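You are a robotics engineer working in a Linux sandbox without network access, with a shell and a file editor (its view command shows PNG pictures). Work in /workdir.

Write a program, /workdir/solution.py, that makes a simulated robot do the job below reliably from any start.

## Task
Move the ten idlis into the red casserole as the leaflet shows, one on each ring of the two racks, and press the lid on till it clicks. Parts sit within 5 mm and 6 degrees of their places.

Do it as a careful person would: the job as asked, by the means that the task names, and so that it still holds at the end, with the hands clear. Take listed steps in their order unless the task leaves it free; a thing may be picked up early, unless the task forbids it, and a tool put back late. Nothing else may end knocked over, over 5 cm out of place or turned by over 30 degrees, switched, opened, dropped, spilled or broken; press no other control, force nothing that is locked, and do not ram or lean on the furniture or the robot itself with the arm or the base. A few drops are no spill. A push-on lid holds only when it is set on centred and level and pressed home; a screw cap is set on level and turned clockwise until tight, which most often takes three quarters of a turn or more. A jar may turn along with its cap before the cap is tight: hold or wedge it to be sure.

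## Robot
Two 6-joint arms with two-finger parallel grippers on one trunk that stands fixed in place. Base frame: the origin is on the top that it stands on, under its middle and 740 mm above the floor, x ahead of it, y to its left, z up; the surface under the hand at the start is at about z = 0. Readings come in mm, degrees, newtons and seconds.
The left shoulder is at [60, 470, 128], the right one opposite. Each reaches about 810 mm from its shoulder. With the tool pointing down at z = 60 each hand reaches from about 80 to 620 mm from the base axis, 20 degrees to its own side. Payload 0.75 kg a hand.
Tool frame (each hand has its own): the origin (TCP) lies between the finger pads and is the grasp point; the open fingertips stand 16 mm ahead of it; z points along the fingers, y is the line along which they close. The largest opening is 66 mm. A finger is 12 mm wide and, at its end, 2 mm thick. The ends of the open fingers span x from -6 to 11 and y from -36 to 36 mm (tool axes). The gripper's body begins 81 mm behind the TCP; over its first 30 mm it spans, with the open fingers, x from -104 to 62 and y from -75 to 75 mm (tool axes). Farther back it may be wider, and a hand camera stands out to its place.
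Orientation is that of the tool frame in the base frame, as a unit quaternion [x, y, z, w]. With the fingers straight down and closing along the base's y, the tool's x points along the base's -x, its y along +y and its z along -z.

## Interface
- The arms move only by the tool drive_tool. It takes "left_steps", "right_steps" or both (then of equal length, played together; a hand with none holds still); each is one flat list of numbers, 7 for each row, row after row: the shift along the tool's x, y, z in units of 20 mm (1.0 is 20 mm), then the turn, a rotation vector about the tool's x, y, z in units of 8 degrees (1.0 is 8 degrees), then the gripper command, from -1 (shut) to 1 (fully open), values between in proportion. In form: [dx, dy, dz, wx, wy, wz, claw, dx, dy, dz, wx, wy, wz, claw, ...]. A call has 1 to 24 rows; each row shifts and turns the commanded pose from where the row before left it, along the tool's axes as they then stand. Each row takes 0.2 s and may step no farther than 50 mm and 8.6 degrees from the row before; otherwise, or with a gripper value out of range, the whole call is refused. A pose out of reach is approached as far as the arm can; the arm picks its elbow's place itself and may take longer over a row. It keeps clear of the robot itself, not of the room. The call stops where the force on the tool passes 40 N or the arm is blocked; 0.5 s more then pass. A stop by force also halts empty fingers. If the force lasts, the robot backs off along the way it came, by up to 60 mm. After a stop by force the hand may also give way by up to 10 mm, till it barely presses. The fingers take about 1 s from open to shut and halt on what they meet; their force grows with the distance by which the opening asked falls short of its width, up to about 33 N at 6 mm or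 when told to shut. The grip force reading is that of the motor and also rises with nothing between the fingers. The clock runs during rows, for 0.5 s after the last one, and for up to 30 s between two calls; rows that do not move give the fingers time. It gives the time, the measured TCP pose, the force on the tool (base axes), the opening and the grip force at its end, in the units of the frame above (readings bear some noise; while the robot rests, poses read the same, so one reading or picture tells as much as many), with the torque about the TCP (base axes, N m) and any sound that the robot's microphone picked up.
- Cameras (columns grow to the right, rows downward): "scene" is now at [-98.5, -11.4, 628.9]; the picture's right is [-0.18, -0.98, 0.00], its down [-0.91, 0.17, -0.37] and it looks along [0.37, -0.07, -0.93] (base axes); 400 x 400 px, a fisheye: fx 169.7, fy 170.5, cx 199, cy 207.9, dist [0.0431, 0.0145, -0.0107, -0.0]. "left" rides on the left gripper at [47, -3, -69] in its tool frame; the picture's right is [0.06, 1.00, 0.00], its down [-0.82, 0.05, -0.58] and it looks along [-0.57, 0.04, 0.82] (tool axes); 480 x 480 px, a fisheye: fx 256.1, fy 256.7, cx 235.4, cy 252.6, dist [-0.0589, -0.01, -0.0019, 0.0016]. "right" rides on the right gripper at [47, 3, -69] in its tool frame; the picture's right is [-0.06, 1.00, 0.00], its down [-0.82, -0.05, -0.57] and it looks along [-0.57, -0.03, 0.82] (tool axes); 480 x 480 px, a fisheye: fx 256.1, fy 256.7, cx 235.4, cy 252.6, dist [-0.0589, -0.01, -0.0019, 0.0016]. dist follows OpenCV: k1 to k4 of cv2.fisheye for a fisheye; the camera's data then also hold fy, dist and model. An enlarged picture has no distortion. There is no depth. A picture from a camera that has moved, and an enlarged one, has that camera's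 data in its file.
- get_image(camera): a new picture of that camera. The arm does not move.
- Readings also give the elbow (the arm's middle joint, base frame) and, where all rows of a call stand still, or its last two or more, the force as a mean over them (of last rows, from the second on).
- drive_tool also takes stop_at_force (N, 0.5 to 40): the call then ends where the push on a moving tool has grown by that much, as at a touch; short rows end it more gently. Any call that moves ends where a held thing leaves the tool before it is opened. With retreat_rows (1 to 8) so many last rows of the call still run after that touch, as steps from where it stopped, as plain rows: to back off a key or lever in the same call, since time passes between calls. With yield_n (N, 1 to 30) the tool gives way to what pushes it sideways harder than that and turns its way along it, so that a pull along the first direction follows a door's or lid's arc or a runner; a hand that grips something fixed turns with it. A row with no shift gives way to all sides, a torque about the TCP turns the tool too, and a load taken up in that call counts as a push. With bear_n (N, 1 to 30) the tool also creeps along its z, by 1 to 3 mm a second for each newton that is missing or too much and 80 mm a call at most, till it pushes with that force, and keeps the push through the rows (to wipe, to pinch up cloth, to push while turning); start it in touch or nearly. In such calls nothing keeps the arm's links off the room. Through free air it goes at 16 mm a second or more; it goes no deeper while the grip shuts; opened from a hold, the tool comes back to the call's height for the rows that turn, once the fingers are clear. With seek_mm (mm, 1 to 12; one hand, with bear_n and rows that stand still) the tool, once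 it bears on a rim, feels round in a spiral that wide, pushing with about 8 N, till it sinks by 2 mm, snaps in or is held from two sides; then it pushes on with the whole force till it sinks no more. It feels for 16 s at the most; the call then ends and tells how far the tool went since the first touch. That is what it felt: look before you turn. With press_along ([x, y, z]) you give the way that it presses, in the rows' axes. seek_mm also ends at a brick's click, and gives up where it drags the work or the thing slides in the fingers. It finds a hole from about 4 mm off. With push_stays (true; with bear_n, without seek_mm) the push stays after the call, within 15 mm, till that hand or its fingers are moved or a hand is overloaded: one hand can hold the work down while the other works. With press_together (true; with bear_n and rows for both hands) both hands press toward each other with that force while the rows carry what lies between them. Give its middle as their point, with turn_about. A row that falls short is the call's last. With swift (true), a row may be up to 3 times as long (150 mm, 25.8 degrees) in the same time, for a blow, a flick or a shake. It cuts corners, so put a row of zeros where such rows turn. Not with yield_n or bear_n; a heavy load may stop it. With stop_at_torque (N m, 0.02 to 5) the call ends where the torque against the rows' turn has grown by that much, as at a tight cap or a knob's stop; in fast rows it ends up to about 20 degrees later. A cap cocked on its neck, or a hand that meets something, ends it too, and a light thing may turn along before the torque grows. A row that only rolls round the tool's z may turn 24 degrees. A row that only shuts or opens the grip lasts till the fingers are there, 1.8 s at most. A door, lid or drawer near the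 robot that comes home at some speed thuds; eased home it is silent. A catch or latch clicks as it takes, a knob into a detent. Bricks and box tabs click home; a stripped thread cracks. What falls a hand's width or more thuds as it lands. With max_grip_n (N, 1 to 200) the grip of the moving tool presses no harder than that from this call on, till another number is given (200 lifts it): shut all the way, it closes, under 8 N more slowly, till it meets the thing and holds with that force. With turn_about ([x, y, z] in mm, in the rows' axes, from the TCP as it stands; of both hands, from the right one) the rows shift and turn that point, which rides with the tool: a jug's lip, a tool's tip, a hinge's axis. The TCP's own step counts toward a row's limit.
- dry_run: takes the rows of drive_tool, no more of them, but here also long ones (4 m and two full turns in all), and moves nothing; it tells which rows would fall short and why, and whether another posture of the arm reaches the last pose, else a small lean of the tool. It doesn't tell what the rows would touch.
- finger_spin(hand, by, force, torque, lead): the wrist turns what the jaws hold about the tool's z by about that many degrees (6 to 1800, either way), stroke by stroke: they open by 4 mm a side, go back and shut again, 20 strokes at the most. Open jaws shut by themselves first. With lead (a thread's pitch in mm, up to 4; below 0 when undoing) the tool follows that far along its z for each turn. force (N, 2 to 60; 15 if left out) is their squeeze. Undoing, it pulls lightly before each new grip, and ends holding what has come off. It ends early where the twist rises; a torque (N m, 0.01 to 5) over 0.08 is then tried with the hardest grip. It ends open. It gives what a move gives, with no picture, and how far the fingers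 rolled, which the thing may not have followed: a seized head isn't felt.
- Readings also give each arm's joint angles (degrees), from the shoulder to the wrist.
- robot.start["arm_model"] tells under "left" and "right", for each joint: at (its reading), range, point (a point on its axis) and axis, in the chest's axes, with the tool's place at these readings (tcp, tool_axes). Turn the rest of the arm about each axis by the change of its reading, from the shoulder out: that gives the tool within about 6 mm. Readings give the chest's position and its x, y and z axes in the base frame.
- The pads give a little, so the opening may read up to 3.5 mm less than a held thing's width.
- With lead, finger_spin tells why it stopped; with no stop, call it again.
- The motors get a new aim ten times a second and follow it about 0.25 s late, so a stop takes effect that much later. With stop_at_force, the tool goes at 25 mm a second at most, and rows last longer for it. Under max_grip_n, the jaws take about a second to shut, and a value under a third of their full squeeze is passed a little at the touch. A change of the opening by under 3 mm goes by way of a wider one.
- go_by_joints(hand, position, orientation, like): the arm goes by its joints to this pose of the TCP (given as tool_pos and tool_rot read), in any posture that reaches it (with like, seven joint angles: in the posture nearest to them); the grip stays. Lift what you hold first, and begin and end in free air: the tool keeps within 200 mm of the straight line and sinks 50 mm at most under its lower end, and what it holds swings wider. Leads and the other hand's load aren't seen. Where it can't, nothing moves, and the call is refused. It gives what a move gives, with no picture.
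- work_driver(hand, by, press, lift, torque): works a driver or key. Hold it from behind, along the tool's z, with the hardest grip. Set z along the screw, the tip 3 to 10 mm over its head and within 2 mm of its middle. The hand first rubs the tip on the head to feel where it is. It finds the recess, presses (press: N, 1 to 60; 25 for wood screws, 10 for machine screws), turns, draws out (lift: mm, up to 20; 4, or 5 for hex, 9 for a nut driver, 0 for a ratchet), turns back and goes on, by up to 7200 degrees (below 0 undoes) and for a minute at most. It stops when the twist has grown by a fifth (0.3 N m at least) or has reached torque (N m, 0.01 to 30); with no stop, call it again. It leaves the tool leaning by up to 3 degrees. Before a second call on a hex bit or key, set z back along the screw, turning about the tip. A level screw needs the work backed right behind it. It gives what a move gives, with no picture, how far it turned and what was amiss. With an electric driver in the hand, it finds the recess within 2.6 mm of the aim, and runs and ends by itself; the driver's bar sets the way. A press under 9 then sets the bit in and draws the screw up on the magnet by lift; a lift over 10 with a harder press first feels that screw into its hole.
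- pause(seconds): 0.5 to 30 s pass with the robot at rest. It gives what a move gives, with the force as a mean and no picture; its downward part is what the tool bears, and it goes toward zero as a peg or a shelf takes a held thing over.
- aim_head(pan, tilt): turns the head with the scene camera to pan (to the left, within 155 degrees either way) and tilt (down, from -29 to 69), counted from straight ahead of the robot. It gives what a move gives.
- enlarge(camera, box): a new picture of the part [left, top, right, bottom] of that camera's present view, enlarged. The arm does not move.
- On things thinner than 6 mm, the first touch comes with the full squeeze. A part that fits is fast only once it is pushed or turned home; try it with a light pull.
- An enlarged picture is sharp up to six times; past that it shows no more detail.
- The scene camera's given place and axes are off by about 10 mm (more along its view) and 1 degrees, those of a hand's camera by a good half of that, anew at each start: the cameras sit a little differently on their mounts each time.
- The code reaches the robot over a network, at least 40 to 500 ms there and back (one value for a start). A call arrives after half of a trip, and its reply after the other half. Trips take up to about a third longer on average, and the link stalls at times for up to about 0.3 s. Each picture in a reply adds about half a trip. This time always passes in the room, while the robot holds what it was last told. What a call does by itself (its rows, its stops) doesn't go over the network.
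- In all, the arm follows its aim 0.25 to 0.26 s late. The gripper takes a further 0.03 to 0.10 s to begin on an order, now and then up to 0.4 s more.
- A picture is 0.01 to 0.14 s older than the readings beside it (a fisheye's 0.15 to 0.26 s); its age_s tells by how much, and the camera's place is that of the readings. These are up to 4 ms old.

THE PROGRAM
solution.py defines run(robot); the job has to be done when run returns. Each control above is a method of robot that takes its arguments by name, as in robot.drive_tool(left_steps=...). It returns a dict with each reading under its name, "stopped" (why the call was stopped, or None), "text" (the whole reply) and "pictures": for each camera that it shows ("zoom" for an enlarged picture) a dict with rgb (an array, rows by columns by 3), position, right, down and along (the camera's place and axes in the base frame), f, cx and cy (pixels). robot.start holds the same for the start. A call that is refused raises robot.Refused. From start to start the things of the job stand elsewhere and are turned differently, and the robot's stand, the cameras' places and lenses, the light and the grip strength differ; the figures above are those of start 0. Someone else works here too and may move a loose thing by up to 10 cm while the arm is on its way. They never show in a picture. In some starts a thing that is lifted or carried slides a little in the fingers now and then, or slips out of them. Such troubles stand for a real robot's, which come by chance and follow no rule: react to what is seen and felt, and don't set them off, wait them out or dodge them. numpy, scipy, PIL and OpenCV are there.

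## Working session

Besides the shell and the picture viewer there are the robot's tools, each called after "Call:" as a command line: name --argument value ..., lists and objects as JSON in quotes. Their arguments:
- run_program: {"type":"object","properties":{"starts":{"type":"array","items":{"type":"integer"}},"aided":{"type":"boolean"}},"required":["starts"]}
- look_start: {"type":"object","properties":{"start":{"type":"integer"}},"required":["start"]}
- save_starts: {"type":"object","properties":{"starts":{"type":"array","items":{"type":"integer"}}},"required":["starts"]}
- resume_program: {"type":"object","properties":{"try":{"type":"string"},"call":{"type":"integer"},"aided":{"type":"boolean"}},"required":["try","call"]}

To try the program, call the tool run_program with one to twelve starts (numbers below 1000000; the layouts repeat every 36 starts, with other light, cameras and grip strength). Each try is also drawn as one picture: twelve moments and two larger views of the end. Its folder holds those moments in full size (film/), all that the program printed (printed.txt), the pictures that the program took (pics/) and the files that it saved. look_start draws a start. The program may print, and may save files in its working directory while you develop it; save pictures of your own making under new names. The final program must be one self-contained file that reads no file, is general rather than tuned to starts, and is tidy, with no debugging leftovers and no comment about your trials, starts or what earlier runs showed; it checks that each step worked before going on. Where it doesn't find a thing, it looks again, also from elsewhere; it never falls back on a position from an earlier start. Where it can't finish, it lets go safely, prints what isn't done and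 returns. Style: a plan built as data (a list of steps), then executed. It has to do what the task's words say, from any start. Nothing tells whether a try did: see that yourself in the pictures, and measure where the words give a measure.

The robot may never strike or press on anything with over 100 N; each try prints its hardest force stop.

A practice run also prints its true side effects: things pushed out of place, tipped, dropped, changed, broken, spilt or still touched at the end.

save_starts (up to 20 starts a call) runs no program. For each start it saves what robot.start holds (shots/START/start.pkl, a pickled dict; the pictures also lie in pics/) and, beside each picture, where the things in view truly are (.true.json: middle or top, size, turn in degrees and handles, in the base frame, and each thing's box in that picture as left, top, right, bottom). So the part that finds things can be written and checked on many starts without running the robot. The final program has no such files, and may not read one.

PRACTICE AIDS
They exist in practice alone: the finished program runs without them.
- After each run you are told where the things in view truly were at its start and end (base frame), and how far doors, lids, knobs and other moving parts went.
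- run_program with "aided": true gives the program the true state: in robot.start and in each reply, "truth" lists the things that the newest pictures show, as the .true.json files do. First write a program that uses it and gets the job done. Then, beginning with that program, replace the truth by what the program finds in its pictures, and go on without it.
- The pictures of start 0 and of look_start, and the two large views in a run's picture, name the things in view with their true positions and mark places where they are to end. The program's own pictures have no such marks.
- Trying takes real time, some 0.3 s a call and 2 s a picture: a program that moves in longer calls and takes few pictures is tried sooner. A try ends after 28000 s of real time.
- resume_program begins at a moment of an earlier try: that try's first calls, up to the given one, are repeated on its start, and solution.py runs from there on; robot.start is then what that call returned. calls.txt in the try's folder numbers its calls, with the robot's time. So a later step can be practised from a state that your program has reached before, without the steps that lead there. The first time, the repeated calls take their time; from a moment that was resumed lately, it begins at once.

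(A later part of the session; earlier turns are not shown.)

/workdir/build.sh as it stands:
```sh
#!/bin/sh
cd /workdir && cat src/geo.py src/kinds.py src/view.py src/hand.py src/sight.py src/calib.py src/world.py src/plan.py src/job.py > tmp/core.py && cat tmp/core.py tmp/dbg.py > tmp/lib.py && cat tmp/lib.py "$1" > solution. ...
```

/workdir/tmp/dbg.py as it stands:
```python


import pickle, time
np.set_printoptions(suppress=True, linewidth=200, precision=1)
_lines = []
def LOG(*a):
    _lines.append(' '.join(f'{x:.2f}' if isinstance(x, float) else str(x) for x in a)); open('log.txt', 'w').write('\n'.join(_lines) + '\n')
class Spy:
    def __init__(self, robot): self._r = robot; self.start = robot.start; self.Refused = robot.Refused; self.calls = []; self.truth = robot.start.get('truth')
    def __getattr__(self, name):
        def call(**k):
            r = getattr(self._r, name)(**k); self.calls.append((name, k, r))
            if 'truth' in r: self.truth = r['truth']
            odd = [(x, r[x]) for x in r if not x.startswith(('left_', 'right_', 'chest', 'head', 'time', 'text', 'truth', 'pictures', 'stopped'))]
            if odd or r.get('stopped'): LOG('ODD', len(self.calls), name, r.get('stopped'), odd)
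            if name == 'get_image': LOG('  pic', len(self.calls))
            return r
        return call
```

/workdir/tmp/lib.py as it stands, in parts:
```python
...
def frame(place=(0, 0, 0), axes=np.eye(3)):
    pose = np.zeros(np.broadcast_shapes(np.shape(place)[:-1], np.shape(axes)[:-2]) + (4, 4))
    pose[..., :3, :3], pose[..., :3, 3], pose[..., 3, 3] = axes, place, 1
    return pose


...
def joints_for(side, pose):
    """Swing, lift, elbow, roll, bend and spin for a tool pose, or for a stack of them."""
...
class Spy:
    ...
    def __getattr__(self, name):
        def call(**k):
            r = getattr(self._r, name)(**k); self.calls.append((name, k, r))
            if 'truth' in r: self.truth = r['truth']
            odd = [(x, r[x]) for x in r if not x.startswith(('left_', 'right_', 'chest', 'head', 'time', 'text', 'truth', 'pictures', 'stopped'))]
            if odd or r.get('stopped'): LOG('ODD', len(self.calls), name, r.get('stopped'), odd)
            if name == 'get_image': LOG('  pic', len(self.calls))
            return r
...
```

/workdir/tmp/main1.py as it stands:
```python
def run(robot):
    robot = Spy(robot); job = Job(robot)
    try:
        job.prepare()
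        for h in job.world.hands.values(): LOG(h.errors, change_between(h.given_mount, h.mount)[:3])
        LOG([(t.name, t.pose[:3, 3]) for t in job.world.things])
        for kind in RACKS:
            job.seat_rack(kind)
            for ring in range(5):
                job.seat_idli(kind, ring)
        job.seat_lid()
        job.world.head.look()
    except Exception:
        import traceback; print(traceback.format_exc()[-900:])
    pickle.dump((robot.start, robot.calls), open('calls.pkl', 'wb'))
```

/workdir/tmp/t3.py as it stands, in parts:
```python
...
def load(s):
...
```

View /workdir/tmp/a.png

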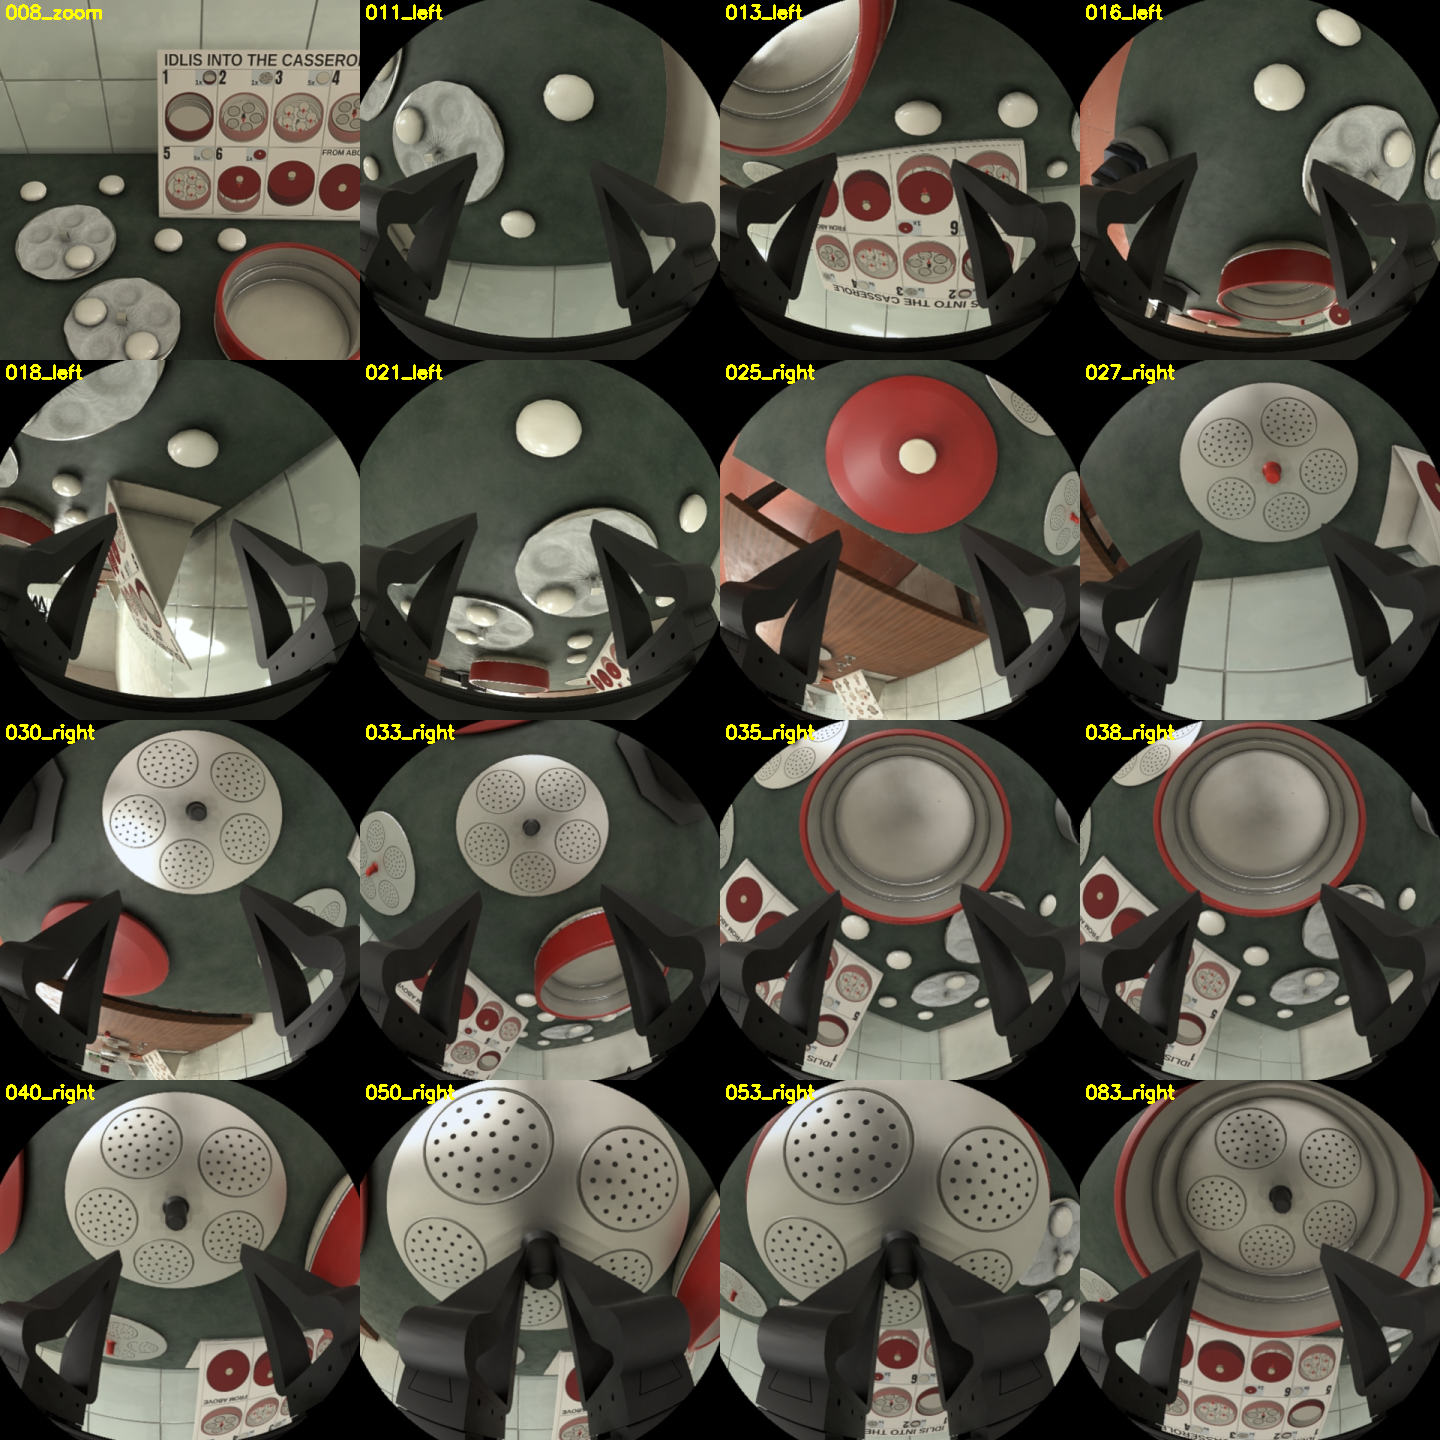

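```bash
cd /workdir && sed -i "s/'pictures', 'stopped'))\]/'pictures', 'stopped', 'taken')) and 'allow a turn' not in x and 'times;' not in x]/; /LOG('  pic'/d" tmp/dbg.py && ./build.sh tmp/main1.py && cat > tmp/an8.py <<'EOF'
from lib import *
np.set_printoptions(precision=2)
start,calls=pickle.load(open('runs/012_start0/calls.pkl','rb'))
cmd=None;q0=c0=np.zeros(6)
for i,(n,k,r) in enumerate(calls,1):
    if n=='go_by_joints' and k['hand']=='right': cmd=frame(k['position'],Rotation.from_quat(k['orientation']).as_matrix())
    if n=='drive_tool' and 'right_steps' in k:
        rows=np.reshape(k['right_steps'],(-1,7))
        for w in rows: cmd=cmd@frame(w[:3]*20,Rotation.from_rotvec(w[3:6]*8,degrees=True).as_matrix())
        m=frame(r['right_tool_pos'],Rotation.from_quat(r['right_tool_rot']).as_matrix())
        q,c=joints_for('right',m),joints_for('right',cmd)
        if i>32: print(i,len(rows),'dcmd',(c-c0)[[0,1,2,4]],'dq',(q-q0)[[0,1,2,4]],'lag',(c-q)[[0,1,2,4]],m[:3,3],r['right_contact_force'])
        q0,c0=q,c
EOF
cd tmp && sed -i 's#runs/#../runs/#' an8.py && python an8.py
```

```text
33 4 dcmd [-0.49  5.84  3.71 -8.79] dq [-0.33  4.97  3.44 -8.38] lag [-0.05 -0.03  0.27 -0.64] [ 320.1 -432.6   50.4] [0.6, -0.1, 3.0]
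34 2 dcmd [-0.   -1.17 -0.99 -0.46] dq [-0.11 -0.22  0.03 -1.08] lag [ 0.07 -0.99 -0.75 -0.01] [ 323.9 -432.    51.9] [0.6, 0.3, -2.9]
35 2 dcmd [ 0.31 -0.2  -0.18  0.99] dq [ 0.05  0.02 -0.34  0.9 ] lag [ 0.32 -1.2  -0.58  0.07] [ 323.1 -432.4   52.9] [0.9, -0.4, -4.2]
36 4 dcmd [ 0.    4.75  3.07 -6.58] dq [ 0.08  3.61  2.37 -6.2 ] lag [ 0.25 -0.06  0.13 -0.31] [ 322.7 -432.6   29. ] [0.6, 0.3, 1.7]
37 2 dcmd [-0.    0.17  0.   -0.3 ] dq [ 0.23  0.09  0.07 -0.39] lag [ 0.01  0.02  0.05 -0.23] [ 323.2 -431.5   28.5] [1.2, -0.4, 2.0]
38 2 dcmd [0. 0. 0. 0.] dq [ 0.13  0.24  0.02 -0.03] lag [-0.12 -0.22  0.03 -0.2 ] [ 322.7 -431.4   27.3] [0.4, -0.1, 4.9]
39 4 dcmd [ 0.35 -6.04 -4.    8.91] dq [ 0.24 -5.2  -3.09  8.73] lag [-0.01 -1.07 -0.88 -0.02] [ 321.1 -429.6   60.5] [0.2, 1.0, -5.3]
41 16 dcmd [ 45.59  16.78 -33.14  19.86] dq [ 45.42  16.12 -34.09  20.07] lag [ 0.17 -0.4   0.07 -0.24] [ 304.7 -171.9  135.1] [0.6, 0.6, 1.5]
43 3 dcmd [-0.17  1.03  2.14 -3.17] dq [-0.02  0.95  2.23 -3.17] lag [ 0.02 -0.33 -0.02 -0.24] [ 304.4 -172.5  118.1] [0.6, 0.4, 0.2]
44 2 dcmd [-0.05 -1.03 -0.96  0.  ] dq [ 0.03 -0.02  0.04 -0.25] lag [-0.05 -1.33 -1.02  0.01] [ 304.9 -172.   118.2] [-0.3, 0.3, -3.9]
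45 2 dcmd [-0.07 -0.24 -0.16  0.68] dq [ 0.01  0.04 -0.19  0.21] lag [-0.13 -1.61 -0.99  0.49] [ 303.9 -171.   118.7] [0.2, 0.3, -5.8]
46 2 dcmd [-0.08 -0.28  0.    0.12] dq [-0.16 -0.14 -0.03  0.44] lag [-0.05 -1.76 -0.96  0.17] [ 305.5 -173.8  119.8] [0.7, 0.9, -4.5]
47 2 dcmd [ 0.24 -0.14  0.9  -0.68] dq [ 0.13 -0.18  0.04 -0.19] lag [ 0.06 -1.72 -0.1  -0.32] [ 303.8 -172.   120.7] [3.0, 5.7, -1.0]
48 2 dcmd [-0.21  0.    0.   -0.13] dq [-0.07 -0.22  0.27 -0.41] lag [-0.07 -1.5  -0.37 -0.04] [ 304.1 -172.2  120.9] [3.4, 6.5, -1.6]
49 4 dcmd [ 0.    3.36  3.7  -6.24] dq [ 0.03  1.92  3.85 -6.52] lag [-0.1  -0.06 -0.51  0.24] [ 304.8 -172.    91. ] [0.3, 1.1, 1.0]
50 2 dcmd [-0.    0.94 -1.23  0.93] dq [ 0.02  0.92 -0.58  0.85] lag [-0.12 -0.04 -1.16  0.32] [ 305.1 -172.4   87.5] [-2.7, -4.5, -3.0]
51 2 dcmd [ 0.   -0.    1.03 -0.64] dq [-0.07  0.13  0.13 -0.36] lag [-0.05 -0.17 -0.27  0.04] [ 305.4 -172.2   86.1] [-0.4, 0.7, 1.3]
52 3 dcmd [ 0.16  1.36  1.41 -2.74] dq [ 0.1   1.39  1.43 -2.85] lag [ 0.01 -0.2  -0.29  0.15] [ 305.3 -171.8   70.9] [-0.4, -0.1, 0.9]
53 2 dcmd [-0.21 -0.9   0.    0.55] dq [-0.16  0.04 -0.01  0.37] lag [-0.04 -1.13 -0.27  0.33] [ 305.1 -173.3   70.5] [1.6, 2.2, -1.7]
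54 2 dcmd [ 0.27 -0.17  0.   -0.54] dq [ 0.01  0.01 -0.03  0.01] lag [ 0.22 -1.31 -0.24 -0.21] [ 305.1 -173.1   70.6] [2.3, 2.4, -2.5]
55 2 dcmd [ 0.1  -0.18  0.08 -0.18] dq [ 0.31 -0.    0.07 -0.24] lag [ 0.01 -1.49 -0.23 -0.16] [ 304.6 -172.    70.5] [3.7, 4.3, -2.5]
56 2 dcmd [-0.37 -0.18  0.   -0.  ] dq [-0.07  0.01 -0.03  0.06] lag [-0.29 -1.68 -0.2  -0.22] [ 304.6 -172.1   70.5] [2.6, 2.8, -3.4]
57 2 dcmd [-0.14 -0.19 -0.   -0.  ] dq [-0.18 -0.19  0.16 -0.35] lag [-0.25 -1.67 -0.36  0.13] [ 304.8 -171.9   71. ] [2.8, 4.3, -2.7]
58 3 dcmd [ 0.16  2.77  1.67 -3.63] dq [ 0.01  1.43  1.35 -3.15] lag [-0.1  -0.33 -0.04 -0.35] [ 305.2 -171.    56.2] [0.3, 0.3, 2.1]
59 2 dcmd [ 0.    0.58  0.2  -0.14] dq [-0.03  0.41  0.46 -0.61] lag [-0.07 -0.16 -0.31  0.11] [ 305.2 -172.6   51.6] [0.1, 1.3, 0.1]
60 3 dcmd [ 0.    2.11  1.36 -3.42] dq [ 0.06  1.6   0.92 -2.63] lag [-0.13  0.35  0.13 -0.68] [ 305.9 -171.9   37.8] [-5.5, -5.7, 15.8]
61 2 dcmd [ 0.    0.68  0.17 -0.33] dq [-0.03  0.08  0.15 -0.54] lag [-0.1   0.95  0.15 -0.46] [ 306.6 -171.5   36.8] [-4.5, -7.0, 19.3]
62 2 dcmd [0.   0.6  0.   0.57] dq [-0.07  0.11 -0.01 -0.12] lag [-0.03  1.43  0.16  0.23] [ 306.7 -171.3   36.1] [-3.2, -3.7, 19.4]
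63 2 dcmd [0.11 0.49 0.   0.33] dq [ 0.06  0.42 -0.21  0.21] lag [0.02 1.51 0.37 0.35] [ 306.6 -171.2   34.2] [-1.0, -1.9, 19.4]
64 2 dcmd [0.05 0.07 0.24 0.12] dq [-0.03  0.15 -0.06  0.06] lag [0.11 1.42 0.67 0.41] [ 306.7 -171.4   33.4] [-0.3, -1.7, 19.7]
65 2 dcmd [ 0.08 -0.84  0.3   0.  ] dq [-0.06  0.01 -0.05  0.11] lag [0.25 0.57 1.02 0.31] [ 306.7 -171.5   33.5] [3.5, 3.3, 13.9]
66 2 dcmd [0. 0. 0. 0.] dq [-1.62 -0.35  0.35  1.15] lag [ 1.87  0.92  0.67 -0.84] [ 312.3 -183.6   33.8] [0.9, -7.3, 18.5]
67 7 dcmd [ -1.76  -9.35 -11.33  20.56] dq [ 0.02 -7.12 -9.5  19.53] lag [ 0.08 -1.31 -1.15  0.19] [ 307.9 -186.9  121.4] [0.6, 1.0, -4.2]
```

```bash
cd /workdir && cat build.sh && wc -l src/*.py && cat src/geo.py src/kinds.py
```

```text
#!/bin/sh
cd /workdir && cat src/geo.py src/kinds.py src/view.py src/hand.py src/sight.py src/calib.py src/world.py src/plan.py src/job.py > tmp/core.py && cat tmp/core.py tmp/dbg.py > tmp/lib.py && cat tmp/lib.py "$1" > solution.py
   69 src/calib.py
  153 src/geo.py
  106 src/hand.py
  207 src/job.py
   51 src/kinds.py
   87 src/plan.py
   93 src/sight.py
  228 src/view.py
   80 src/world.py
 1074 total
import copy
from dataclasses import dataclass
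from typing import NamedTuple

import cv2
import numpy as np
from scipy import ndimage, spatial
from scipy.spatial.transform import Rotation


class Trouble(Exception):
    """A step did not work out; the message says what was seen or felt."""


# ---------------------------------------------------------------- geometry

def turn(axis, degrees):
    angle = np.radians(degrees)
    i = "xyz".index(axis)
    j, k = (i + 1) % 3, (i + 2) % 3
    axes = np.zeros(np.shape(angle) + (3, 3))
    axes[..., i, i] = 1
    axes[..., j, j] = axes[..., k, k] = np.cos(angle)
    axes[..., k, j], axes[..., j, k] = np.sin(angle), -np.sin(angle)
    return axes


def frame(place=(0, 0, 0), axes=np.eye(3)):
    pose = np.zeros(np.broadcast_shapes(np.shape(place)[:-1], np.shape(axes)[:-2]) + (4, 4))
    pose[..., :3, :3], pose[..., :3, 3], pose[..., 3, 3] = axes, place, 1
    return pose


def carry(pose, points):
    return np.asarray(points, float) @ pose[:3, :3].T + pose[:3, 3]


def nudged(pose, change):
    """The pose shifted by change[:3] (mm) and turned about its origin by change[3:] (degrees)."""
    spin = cv2.Rodrigues(np.radians(np.asarray(change[3:], float)))[0]
    return frame(pose[:3, 3] + change[:3], spin @ pose[:3, :3])


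def raised(pose, height):
    return frame([0, 0, height]) @ pose


def change_between(old, new):
    spin = Rotation.from_matrix(new[..., :3, :3] @ np.swapaxes(old[..., :3, :3], -1, -2))
    return np.concatenate([new[..., :3, 3] - old[..., :3, 3], spin.as_rotvec(degrees=True)], axis=-1)


def tilt_of(pose):
    return np.degrees(np.arccos(min(abs(pose[2, 2]), 1)))


def heading_of(pose):
    return np.degrees(np.arctan2(-pose[0, 1], pose[1, 1]))


def level(pose, height):
    """The pose set upright at a height."""
    return frame([*pose[:2, 3], height], turn("z", heading_of(pose)))


def apart(first, second):
    """The level distance between two poses."""
    return np.hypot(*(first[:2, 3] - second[:2, 3]))


def circle(radius, z=0.0, count=120):
    angle = np.arange(count) * 2 * np.pi / count
    return np.c_[radius * np.cos(angle), radius * np.sin(angle), np.full(count, float(z))]


def unit(vectors):
    return vectors / (np.linalg.norm(vectors, axis=-1, keepdims=True) + 1e-12)


def wrap(degrees, period=360):
    return (degrees + period / 2) % period - period / 2


def trust(misses, noise):
    """Weights for a least-squares fit that pays little heed to outliers."""
    return 1 / (noise**2 + misses**2 / 4)


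# ---------------------------------------------------------------- the arms' build

SHOULDER = {"left": np.array([60.0, 470.0, 128.0]), "right": np.array([60.0, -470.0, 128.0])}
UPPER_ARM, UPPER_ARM_SLANT, FOREARM, HAND_LENGTH = 305.9, 11.3, 300.0, 199.7


def tool_axes(yaw, pitch=0.0):
    """Fingers down, then leaning by pitch away from the hand camera, then turned by yaw."""
    return turn("z", yaw) @ turn("y", 180 - pitch)


def bearing(side, place):
    x, y = place[:2] - SHOULDER[side][:2]
    return np.degrees(np.arctan2(y, x))


def joints_for(side, pose):
    """Swing, lift, elbow, roll, bend and spin for a tool pose, or for a stack of them."""
    wrist = pose[..., :3, 3] - HAND_LENGTH * pose[..., :3, 2] - SHOULDER[side]
    span = np.clip(np.linalg.norm(wrist, axis=-1), 10, UPPER_ARM + FOREARM - 1e-3)
    swing = np.degrees(np.arctan2(wrist[..., 1], wrist[..., 0]))
    lean = np.degrees(np.arctan2(np.hypot(wrist[..., 0], wrist[..., 1]), wrist[..., 2]))
    upper = lean - np.degrees(np.arccos((UPPER_ARM**2 + span**2 - FOREARM**2) / (2 * UPPER_ARM * span)))
    fore = lean + np.degrees(np.arccos((FOREARM**2 + span**2 - UPPER_ARM**2) / (2 * FOREARM * span)))
    rest = turn("y", -fore) @ turn("z", -swing) @ pose[..., :3, :3]
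    roll = np.degrees(np.arctan2(rest[..., 1, 2], rest[..., 0, 2]))
    bend = np.degrees(np.arccos(np.clip(rest[..., 2, 2], -1, 1)))
    spin = np.degrees(np.arctan2(rest[..., 2, 1], -rest[..., 2, 0]))
    lift = upper - UPPER_ARM_SLANT
    return np.stack([swing, lift, fore - lift, roll, bend, spin], axis=-1)


def pose_for(side, joints):
    swing, lift, elbow, roll, bend, spin = np.moveaxis(joints, -1, 0)
    upper = turn("z", swing) @ turn("y", lift + UPPER_ARM_SLANT)
    fore = turn("z", swing) @ turn("y", lift + elbow)
    axes = fore @ turn("z", roll) @ turn("y", bend) @ turn("z", spin)
    return frame(SHOULDER[side] + UPPER_ARM * upper[..., 2] + FOREARM * fore[..., 2] + HAND_LENGTH * axes[..., 2], axes)


def sweep(side, start, end, step=35.0):
    """Poses from start to end that circle the shoulder and keep the tool's lean while it turns."""
    def polar(pose):
        swing, yaw = bearing(side, pose[:3, 3]), heading_of(pose)
        lean = Rotation.from_matrix(tool_axes(yaw).T @ pose[:3, :3]).as_rotvec()
        return np.r_[np.hypot(*(pose[:2, 3] - SHOULDER[side][:2])), swing, pose[2, 3], wrap(yaw - swing), lean]

    def between(count):
        radius, swing, z, yaw, *lean = np.linspace(polar(start), polar(end), count + 1).T
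        level = SHOULDER[side][:2] + radius[:, None] * turn("z", swing)[:, :2, 0]
        return frame(np.c_[level, z], tool_axes(swing + yaw) @ Rotation.from_rotvec(np.transpose(lean)).as_matrix())

    sketch = between(8)
    changes = change_between(sketch[:-1], sketch[1:])
    rows = max(np.linalg.norm(changes[:, :3], axis=1).max() / step, np.linalg.norm(changes[:, 3:], axis=1).max() / 7)
    return between(max(1, int(np.ceil(8 * rows))))[1:]


def finger_points(opening):
    """Points on the edges of the two fingers, in the tool frame; one set for each finger."""
    tip = np.array([[x, y, 16] for x in (-1, 4, 9) for y in (0, 2)], float)
    root = np.array([[x, y, -38] for x in (-26, 3, 31) for y in (0, 28)], float)
    rising = [tip + (root - tip) * part for part in (0, 0.07, 0.15, 0.25, 0.37, 0.5, 0.66, 0.83, 1)]
    finger = np.vstack(rising + [root - [0, 0, back] for back in (11, 22, 33)]) + [0, opening / 2, 0]
    return finger, finger * [1, -1, 1]


# ---------------------------------------------------------------- the things of the job

BRIGHT, RED, PALE = (0.7, 0.3, 0.0), (1.0, -1.0, 0.0), (-1.0, 1.0, 0.0)


@dataclass(eq=False)
class Kind:
    """A round thing. Its frame lies in the middle of its foot; lengths are in mm."""
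    name: str
    profile: list      # (radius, height) of the edges that form its outline; the widest comes first
    tint: tuple        # the mix of red, green and blue that falls across that outline
    solids: list       # (inner radius, outer radius, bottom, top) of the rings that it fills
    grasp_height: float = 0.0
    grasp_width: float = 0.0
    grip_force: float = 0.0

    def __post_init__(self):
        self.radius = max(solid[1] for solid in self.solids)
        self.outline = np.vstack([circle(radius, z, 96) for radius, z in self.profile])
        self.hull = np.vstack([circle(outer, z, 8 + int(outer / 3)) for _, outer, *ends in self.solids for z in ends])
        self.grasp_point = np.array([0, 0, self.grasp_height])


@dataclass(eq=False)
class Thing:
    kind: Kind
    pose: np.ndarray

    @property
    def name(self):
        return self.kind.name


IDLI_PROFILE = [(26.7 * np.cos(angle), 12 + 12 * np.sin(angle))
                for angle in np.radians([0, -12, 12, -25, 25, -40, 40, -55, 55, -70, 70])]
IDLI = Kind("idli", IDLI_PROFILE, BRIGHT, [(0, 26.5, 6, 18), (0, 18, 0, 24)], 12, 52, 10)
SMALL_RACK = Kind("small rack", [(100.4, 3)], BRIGHT, [(0, 100.5, 0, 0), (0, 9, 0, 31)], 18, 16, 200)
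LARGE_RACK = Kind("large rack", [(109.4, 3)], BRIGHT, [(0, 109.5, 0, 0), (0, 9, 0, 31)], 18, 16, 200)
LID = Kind("lid", [(122, 12), (122, 14)], RED, [(0, 122, 10, 16), (0, 112, 0, 20), (0, 60, 0, 28), (0, 21, 0, 54)],
           46, 40, 200)
CASSEROLE = Kind("casserole", [(113, 90)], PALE, [(113, 122, 0, 90), (104, 122, 0, 52), (0, 122, 0, 2)])
PLATE = Kind("steamer plate", [(96, 5)], BRIGHT, [(0, 97, 0, 1), (0, 10, 0, 34)])
RACKS = (SMALL_RACK, LARGE_RACK)

RACK_THICKNESS = 3.0
RINGS = circle(63.0, RACK_THICKNESS, 5)
RING_HOLES = np.vstack([circle(7, count=5), circle(15, count=10), circle(23, count=15)])
HOLES = (RINGS[:, None] + RING_HOLES).reshape(-1, 3)
SEAT_HEIGHT = {SMALL_RACK: 6.0, LARGE_RACK: 52.0, LID: 80.0}
```

```bash
cd /workdir && cat src/view.py src/hand.py
```

```text
# ---------------------------------------------------------------- pictures

class View:
    """A picture with its lens and the camera's pose (right, down, along) in the base frame."""

    def __init__(self, picture, camera=None):
        rgb = np.asarray(picture["rgb"], np.float32)
        self.rgb = rgb * np.float32(200 / max(np.percentile(rgb[..., 0], 98), 120))
        self.clear = np.ones(rgb.shape[:2], np.float32)
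        axes = np.array([picture["right"], picture["down"], picture["along"]], float).T
        self.camera, self.reported = camera, frame(picture["position"], Rotation.from_matrix(axes).as_matrix())
        self.pose = camera.true_camera(self.reported, camera.errors) if camera else self.reported
        self.focal = np.array([picture["f"], picture.get("fy", picture["f"])])
        self.middle = np.array([picture["cx"], picture["cy"]])
        self.lens = np.asarray(picture["dist"], float) if "dist" in picture else None

    @property
    def eye(self):
        return self.pose[:3, 3]

    def project(self, points):
        local = (np.asarray(points, float) - self.eye) @ self.pose[:3, :3]
        if self.lens is None:
            return local[..., :2] / np.maximum(local[..., 2:], 1e-3) * self.focal + self.middle
        aside = np.hypot(local[..., 0], local[..., 1]) + 1e-9
        angle = np.minimum(np.arctan2(aside, local[..., 2]), 1.5)
        square, (k1, k2, k3, k4) = angle**2, self.lens
        bent = angle * (1 + square * (k1 + square * (k2 + square * (k3 + square * k4))))
        return local[..., :2] * (bent / aside)[..., None] * self.focal + self.middle

    def layer(self, tint):
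        return self.rgb @ np.float32(tint)

    def read(self, layer, pixels):
        grid = np.float32(pixels if pixels.ndim == 3 else pixels[None]).clip(-9, 9999)
        values = cv2.remap(layer, grid, None, cv2.INTER_LINEAR)
        return values if pixels.ndim == 3 else values[0]

    def shows(self, pixels):
        return self.read(self.clear, pixels) > 0.99

    def hide(self, points):
        """Marks the part of the picture that a convex body with these points covers."""
        cv2.fillConvexPoly(self.clear, cv2.convexHull(self.project(points).round().astype(np.int32)), 0)

    def flat_pixels(self, pose, half, step):
        """Where a square grid in the pose's xy plane lies in the picture (rows along y), and its scale."""
        scale = np.arange(-half, half + step / 2, step)
        x, y = np.meshgrid(scale, scale)
        return self.project(carry(pose, np.dstack([x, y, np.zeros_like(x)]))), scale


class Marks(NamedTuple):
    """Points of a thing, the pixels where they show, and the direction in which each was measured."""
    points: np.ndarray
    pixels: np.ndarray
    across: np.ndarray

    def misses(self, view, pose):
        return ((view.project(carry(pose, self.points)) - self.pixels) * self.across).sum(axis=1)

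    def slopes(self, view, pose):
        """How the misses change as the pose is nudged."""
        points = carry(pose, self.points)
        shifted = view.project(points + 0.1 * np.eye(3)[:, None]) - view.project(points)
        slope = (shifted * self.across).sum(axis=2).T / 0.1
        return np.c_[slope, np.radians(np.cross(points - pose[:3, 3], slope))]


class Fit(NamedTuple):
    """A pose found in a picture; shown and matched are the shares in view and, of that, in agreement."""
    pose: np.ndarray
    marks: Marks
    shown: float
    matched: float


def solve_pose(view, pose, marks, prior, slack, noise):
    """The pose that agrees best with the marks, held near the prior within slack (mm and degrees)."""
    slopes, stiffness = marks.slopes(view, pose), 1 / np.square(slack)
    first, before, change = marks.misses(view, pose), change_between(prior, pose), np.zeros(6)
    for softness in (4, 2, 1, 1, 1, 1):
        weighted = slopes.T * trust(first + slopes @ change, softness * noise)
        change = -np.linalg.solve(weighted @ slopes + np.diag(stiffness), weighted @ first + stiffness * before)
    return nudged(pose, change)


def find_edges(view, layer, pixels, across, reach):
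    """Along each direction, the steepest fall of the layer within reach: its offset and its steepness."""
    step = 0.25
    offsets = np.arange(-reach - 2, reach + 2 + step / 2, step)
    lines = pixels[:, None] + offsets[:, None] * across[:, None]
    fall = -ndimage.gaussian_filter1d(view.read(layer, lines), 0.7 / step, axis=1, order=1) / step
    peak = (fall >= np.roll(fall, 1, 1)) & (fall > np.roll(fall, -1, 1)) & (abs(offsets) <= reach)
    fall = fall * peak * view.shows(lines)
    best = (np.sqrt(np.maximum(fall, 0)) * (1 - 0.5 * (offsets / reach)**2)).argmax(axis=1)
    return offsets[best], fall[np.arange(len(best)), best]


def fit_outline(view, kind, prior, slack, reach=6.0):
    """Follows the outline of a thing from a pose that is right within about reach."""
    layer, across, pose = view.layer(kind.tint), circle(1, count=72)[:, :2], prior
    slack = np.r_[slack[:5], 0.1]
    scale = view.focal[0] / np.linalg.norm(prior[:3, 3] - view.eye)
    for width in np.maximum(scale * reach * np.array([1, 0.6, 0.3, 0, 0]), 2.0):
        outline = view.project(carry(pose, kind.outline))
        farthest = (outline @ across.T).argmax(axis=0)
        pixels = outline[farthest]
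        offset, fall = find_edges(view, layer, pixels, across, width)
        shown = view.shows(pixels + 2 * across) & view.shows(pixels - 2 * across)
        good = shown & (fall > 2.5)
        marks = Marks(kind.outline[farthest][good], (pixels + offset[:, None] * across)[good], across[good])
        if good.sum() < 12:
            return Fit(prior, marks, shown.mean(), 0.0)
        pose = solve_pose(view, pose, marks, prior, slack, max(0.6, width / 4))
    close = abs(marks.misses(view, pose)) < max(0.8, 0.6 * scale)
    return Fit(pose, marks, shown.mean(), close.sum() / shown.sum())


def find_round(view, kind, around, half, count):
    """Up to count poses near another, in its plane, where the picture shows a ring like this kind's outline."""
    radius, height = kind.profile[0]
    step = max(1.0, half / 250, radius / 60)
    pixels, scale = view.flat_pixels(around @ frame([0, 0, height]), half + radius + 10, step)
    flat = cv2.GaussianBlur(view.read(view.layer(kind.tint), pixels), (0, 0), 1.2)
    shown = cv2.erode(view.shows(pixels).astype(np.float32), np.ones((5, 5)))
    slope = np.dstack([cv2.Sobel(flat, cv2.CV_32F, *order) / 8 for order in ((1, 0), (0, 1))])
    steep = np.linalg.norm(slope, axis=2)
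    slope *= (shown / (cv2.dilate(steep, np.ones((3, 3))) + 3))[..., None]
    side = int(1.2 * radius / step) + 2
    spokes = np.dstack(np.mgrid[-side:side + 1, -side:side + 1][::-1]) * step
    length = np.linalg.norm(spokes, axis=2)
    score = 0
    for grown in (0.95, 1.0, 1.05, 1.1):
        band = np.exp(-((length - grown * radius) / step)**2 / 4)
        kernel = (-unit(spokes) * (band / band.sum())[..., None]).astype(np.float32)
        score = np.maximum(score, sum(cv2.filter2D(slope[..., i], -1, kernel[..., i]) for i in range(2)))
    score[np.hypot(*np.meshgrid(scale, scale)) > half] = 0
    size = int(radius / step) | 1
    row, column = np.nonzero((score == cv2.dilate(score, np.ones((size, size)))) & (score > 0.12))
    best = np.argsort(-score[row, column])[:count]
    return [around @ frame([scale[column[i]], scale[row[i]], 0]) for i in best]


def colours_on(view, pose, points):
    pixels = view.project(carry(pose, points))
    return view.read(view.rgb, pixels)[view.shows(pixels)]


def redness(colours):
    return (colours[:, 0] - colours[:, 1]) / (colours[:, 0] + colours[:, 1] + 16)


# ---------------------------------------------------------------- racks

def find_holes(view, pose, half):
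    """Small dark spots in the pose's plane, as points of that plane."""
    step = 0.5
    pixels, scale = view.flat_pixels(pose, half, step)
    grey = np.log(view.read(view.rgb.mean(axis=2), pixels) + 8)
    fine = cv2.GaussianBlur(grey, (0, 0), 0.7 / step)
    around = cv2.morphologyEx(fine, cv2.MORPH_CLOSE, cv2.getStructuringElement(cv2.MORPH_ELLIPSE, (11, 11)))
    bend = cv2.GaussianBlur(grey, (0, 0), 1.1 / step)
    xx, yy, xy = (cv2.Sobel(bend, cv2.CV_32F, *order) for order in ((2, 0), (0, 2), (1, 1)))
    spot = (xx + yy) / 2 - np.hypot((xx - yy) / 2, xy)
    peaks = (spot == cv2.dilate(spot, np.ones((9, 9)))) & (spot > 0.012) & (around - fine > 0.08) & (around > 3.6)
    peaks[[0, -1]] = peaks[:, [0, -1]] = False
    row, column = np.nonzero(peaks)

    def between(before, after):
        return (after - before) / (2 * (2 * spot[row, column] - before - after) + 1e-9)

    x = scale[column] + step * between(spot[row, column - 1], spot[row, column + 1])
    y = scale[row] + step * between(spot[row - 1, column], spot[row + 1, column])
    return np.c_[x, y, np.zeros_like(x)]


def guess_holes(holes, half, reach):
    """Lays the pattern of five rings over the spots; gives its shift and where each of its holes should be."""
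    size = 2 * int(half) + 1
    votes = np.histogram2d(holes[:, 1], holes[:, 0], size, [[-size / 2, size / 2]] * 2)[0].astype(np.float32)
    radius = np.hypot(*np.mgrid[-28:29, -28:29])
    bands = [sum(np.exp(-(radius - r * grow)**2 / 2) for r in (7, 15, 23)) for grow in (0.94, 1.0, 1.06)]
    ring = np.max([cv2.filter2D(votes, -1, (band - 0.45 * (radius < 28)).astype(np.float32)) for band in bands], 0)
    near = cv2.dilate(np.maximum(ring, 0)**2, np.ones((9, 9)))
    allowed = np.hypot(*(np.mgrid[:size, :size] - size // 2)) <= reach
    best = (-1,)
    for yaw in range(-36, 36, 3):
        middles = RINGS @ turn("z", yaw).T
        total = sum(np.roll(near, (-round(y), -round(x)), (0, 1)) for x, y, _ in middles)
        total = cv2.GaussianBlur(total, (0, 0), 2.5) * allowed
        row, column = np.unravel_index(total.argmax(), total.shape)
        best = max(best, (total[row, column], yaw, column, row))
    _, yaw, column, row = best
    middles = RINGS @ turn("z", yaw).T + [column, row, -RACK_THICKNESS]
    for middle in middles:
        left, top = np.clip(np.round(middle[:2]).astype(int) - 7, 0, size - 15)
        patch = ring[top:top + 15, left:left + 15]
        if patch.max() > 4:
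            middle[:2] = np.add([left, top], np.unravel_index(patch.argmax(), patch.shape)[::-1])
    guess = (middles[:, None] + RING_HOLES @ turn("z", yaw).T).reshape(-1, 3) - [size // 2, size // 2, 0]
    return frame([column - size // 2, row - size // 2, 0], turn("z", yaw)), guess


def fit_rack(view, prior, slack, reach=0):
    """A rack's pose from its holes. With reach it is sought that far around and at any turn; else followed."""
    half, face = 100 + reach, prior @ frame([0, 0, RACK_THICKNESS])
    spots = find_holes(view, face, half)
    if len(spots) < 6:
        return Fit(prior, None, 0.0, 0.0)
    shift, guess = guess_holes(spots, half, reach) if reach else (np.eye(4), HOLES * [1, 1, 0])
    pose = anchor = prior @ shift
    tree, pixels = spatial.cKDTree(spots), view.project(carry(face, spots))
    for gate, noise in ((3.5, 1.5), (2.5, 0.7), (1.5, 0.4), (1.2, 0.4)):
        distance, nearest = tree.query(guess)
        hit = distance < gate
        if hit.sum() < 6:
            return Fit(prior, None, 0.0, 0.0)
        marks = Marks(np.repeat(HOLES[hit], 2, 0), np.repeat(pixels[nearest[hit]], 2, 0),
                      np.tile(np.eye(2), (hit.sum(), 1)))
        pose = solve_pose(view, pose, marks, anchor, slack, noise)
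        rays = (carry(pose, HOLES) - view.eye) @ face[:3, :3]
        eye = (view.eye - face[:3, 3]) @ face[:3, :3]
        guess = eye - rays * eye[2] / rays[:, 2:]
    shown = view.shows(view.project(carry(pose, HOLES)))
    return Fit(pose, marks, shown.mean(), (hit & shown).sum() / max(shown.sum(), 1))


# ---------------------------------------------------------------- moving a hand

JOINT_PLAY = np.array([0.08, 0.38, 0.42, 0.12, 0.18, 0.16])
JOINT_GRAIN = np.array([0.04, 0.05, 0.06, 0.12, 0.1, 0.3])
FULL_OPENING = 66.0
FINGERTIPS = frame([4, 0, 16])


class Hand:
    """One arm with its camera. Its poses are true ones: the readings, corrected by what the cameras have shown."""
    error_spread = np.array([1.5, 1, 1.5, 3, 2, 2.5, 0.4, 0.4, 0.4])

    def __init__(self, robot, side):
        self.robot, self.side = robot, side
        self.errors = np.zeros(9)   # of the six joints' readings, then of the camera's aim
        self.play = np.zeros(6)     # the way each joint last moved
        self.sag = np.zeros(6)      # how far each joint stays behind its command
        self.opening = FULL_OPENING
        self.held = self.hold = None  # the thing in the fingers and its pose in the tool frame
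        self.note(robot.start)
        self.command = self.reading
        self.mount = self.given_mount = np.linalg.inv(self.reading) @ View(robot.start["pictures"][side]).pose
        self.rest = frame(SHOULDER[side] * [1, 1, 0] + [240, 0, 240], tool_axes(0))

    def note(self, reply):
        axes = Rotation.from_quat(reply[self.side + "_tool_rot"]).as_matrix()
        self.reading = frame(reply[self.side + "_tool_pos"], axes)
        self.width = reply[self.side + "_grip_width"]

    @property
    def pose(self):
        return pose_for(self.side, joints_for(self.side, self.reading) + self.errors[:6])

    def true_mount(self, errors):
        return nudged(FINGERTIPS, np.r_[0, 0, 0, errors[6:]]) @ np.linalg.inv(FINGERTIPS) @ self.mount

    def true_camera(self, reported, errors):
        joints = joints_for(self.side, reported @ np.linalg.inv(self.given_mount))
        return pose_for(self.side, joints + errors[:6]) @ self.true_mount(errors)

    def look(self):
        view = View(self.robot.get_image(camera=self.side)["pictures"][self.side], self)
        self.place_view(view)
        return view

    def place_view(self, view):
        """Gives a view its true pose and marks what the fingers and the rim of the lens hide in it."""
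        view.pose = self.true_camera(view.reported, self.errors)
        view.tool = view.pose @ np.linalg.inv(self.true_mount(self.errors))
        rows, columns = np.indices(view.clear.shape)
        view.clear = np.float32(np.hypot(columns - view.middle[0], rows - view.middle[1]) < view.focal[0])
        for finger in finger_points(self.width - 1.5):
            view.hide(carry(view.tool, finger))

    def start_afresh(self, reading):
        """Goes by the joints to a pose in free air, so that the command is known exactly again."""
        self.note(self.robot.go_by_joints(hand=self.side, position=reading[:3, 3].tolist(),
                                          orientation=Rotation.from_matrix(reading[:3, :3]).as_quat().tolist()))
        self.command, self.play = reading, np.zeros(6)

    def drive(self, commands, **options):
        """Plays poses, as the motors count them, with the present opening."""
        for first in range(0, len(commands), 24):
            chunk = np.array(commands[first:first + 24])
            before = np.concatenate([[self.command], chunk[:-1]])
            steps = change_between(before, chunk).reshape(-1, 2, 3) @ before[:, :3, :3] / [[20], [8]]
            rows = np.c_[steps.reshape(-1, 6), np.full(len(chunk), 2 * self.opening / FULL_OPENING - 1)]
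            reply = self.robot.drive_tool(**{self.side + "_steps": rows.ravel().tolist()}, **options)
            self.note(reply)
            self.command = chunk[-1]
            if reply["stopped"] or np.linalg.norm(self.command[:3, 3] - self.reading[:3, 3]) > 30:
                self.command, self.sag = self.reading, np.zeros(6)
                raise Trouble(f"the {self.side} arm was held up ({reply['stopped'] or 'it fell short'})")
        return reply

    def move(self, *waypoints, step=35.0, **options):
        """Goes through the waypoints, leading each joint by its friction and resting briefly at each."""
        start, joints, commands = self.pose, joints_for(self.side, self.reading), []
        for waypoint in waypoints:
            for aim in joints_for(self.side, sweep(self.side, start, waypoint, step)) - self.errors[:6]:
                self.play = np.where(abs(aim - joints) > 0.02, np.sign(aim - joints), self.play)
                commands.append(pose_for(self.side, aim + self.play * JOINT_PLAY + self.sag))
                joints = aim
            commands.append(commands[-1])
            start = waypoint
        lead_in = sweep(self.side, self.command, commands[0], 45.0)[:-1]
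        return self.drive([*lead_in, *commands], **options)

    def settle(self, target, within=0.8):
        """Trims the command, joint by joint, until the tool rests at the target; gives the distance left."""
        for tries_left in range(5, -1, -1):
            miss = np.linalg.norm(self.pose[:3, 3] - target[:3, 3])
            if miss < within or not tries_left:
                return miss
            lag = joints_for(self.side, target) - joints_for(self.side, self.pose)
            lag *= abs(lag) > JOINT_GRAIN
            self.play = np.where(lag != 0, np.sign(lag), self.play)
            self.sag = np.clip(self.sag + lag, -2, 2)
            aim = joints_for(self.side, target) - self.errors[:6]
            self.drive([pose_for(self.side, aim + self.play * JOINT_PLAY + self.sag)] * 2)

    def set_opening(self, opening, **options):
        self.opening = opening
        return self.drive([self.command] * 2, **options)
```

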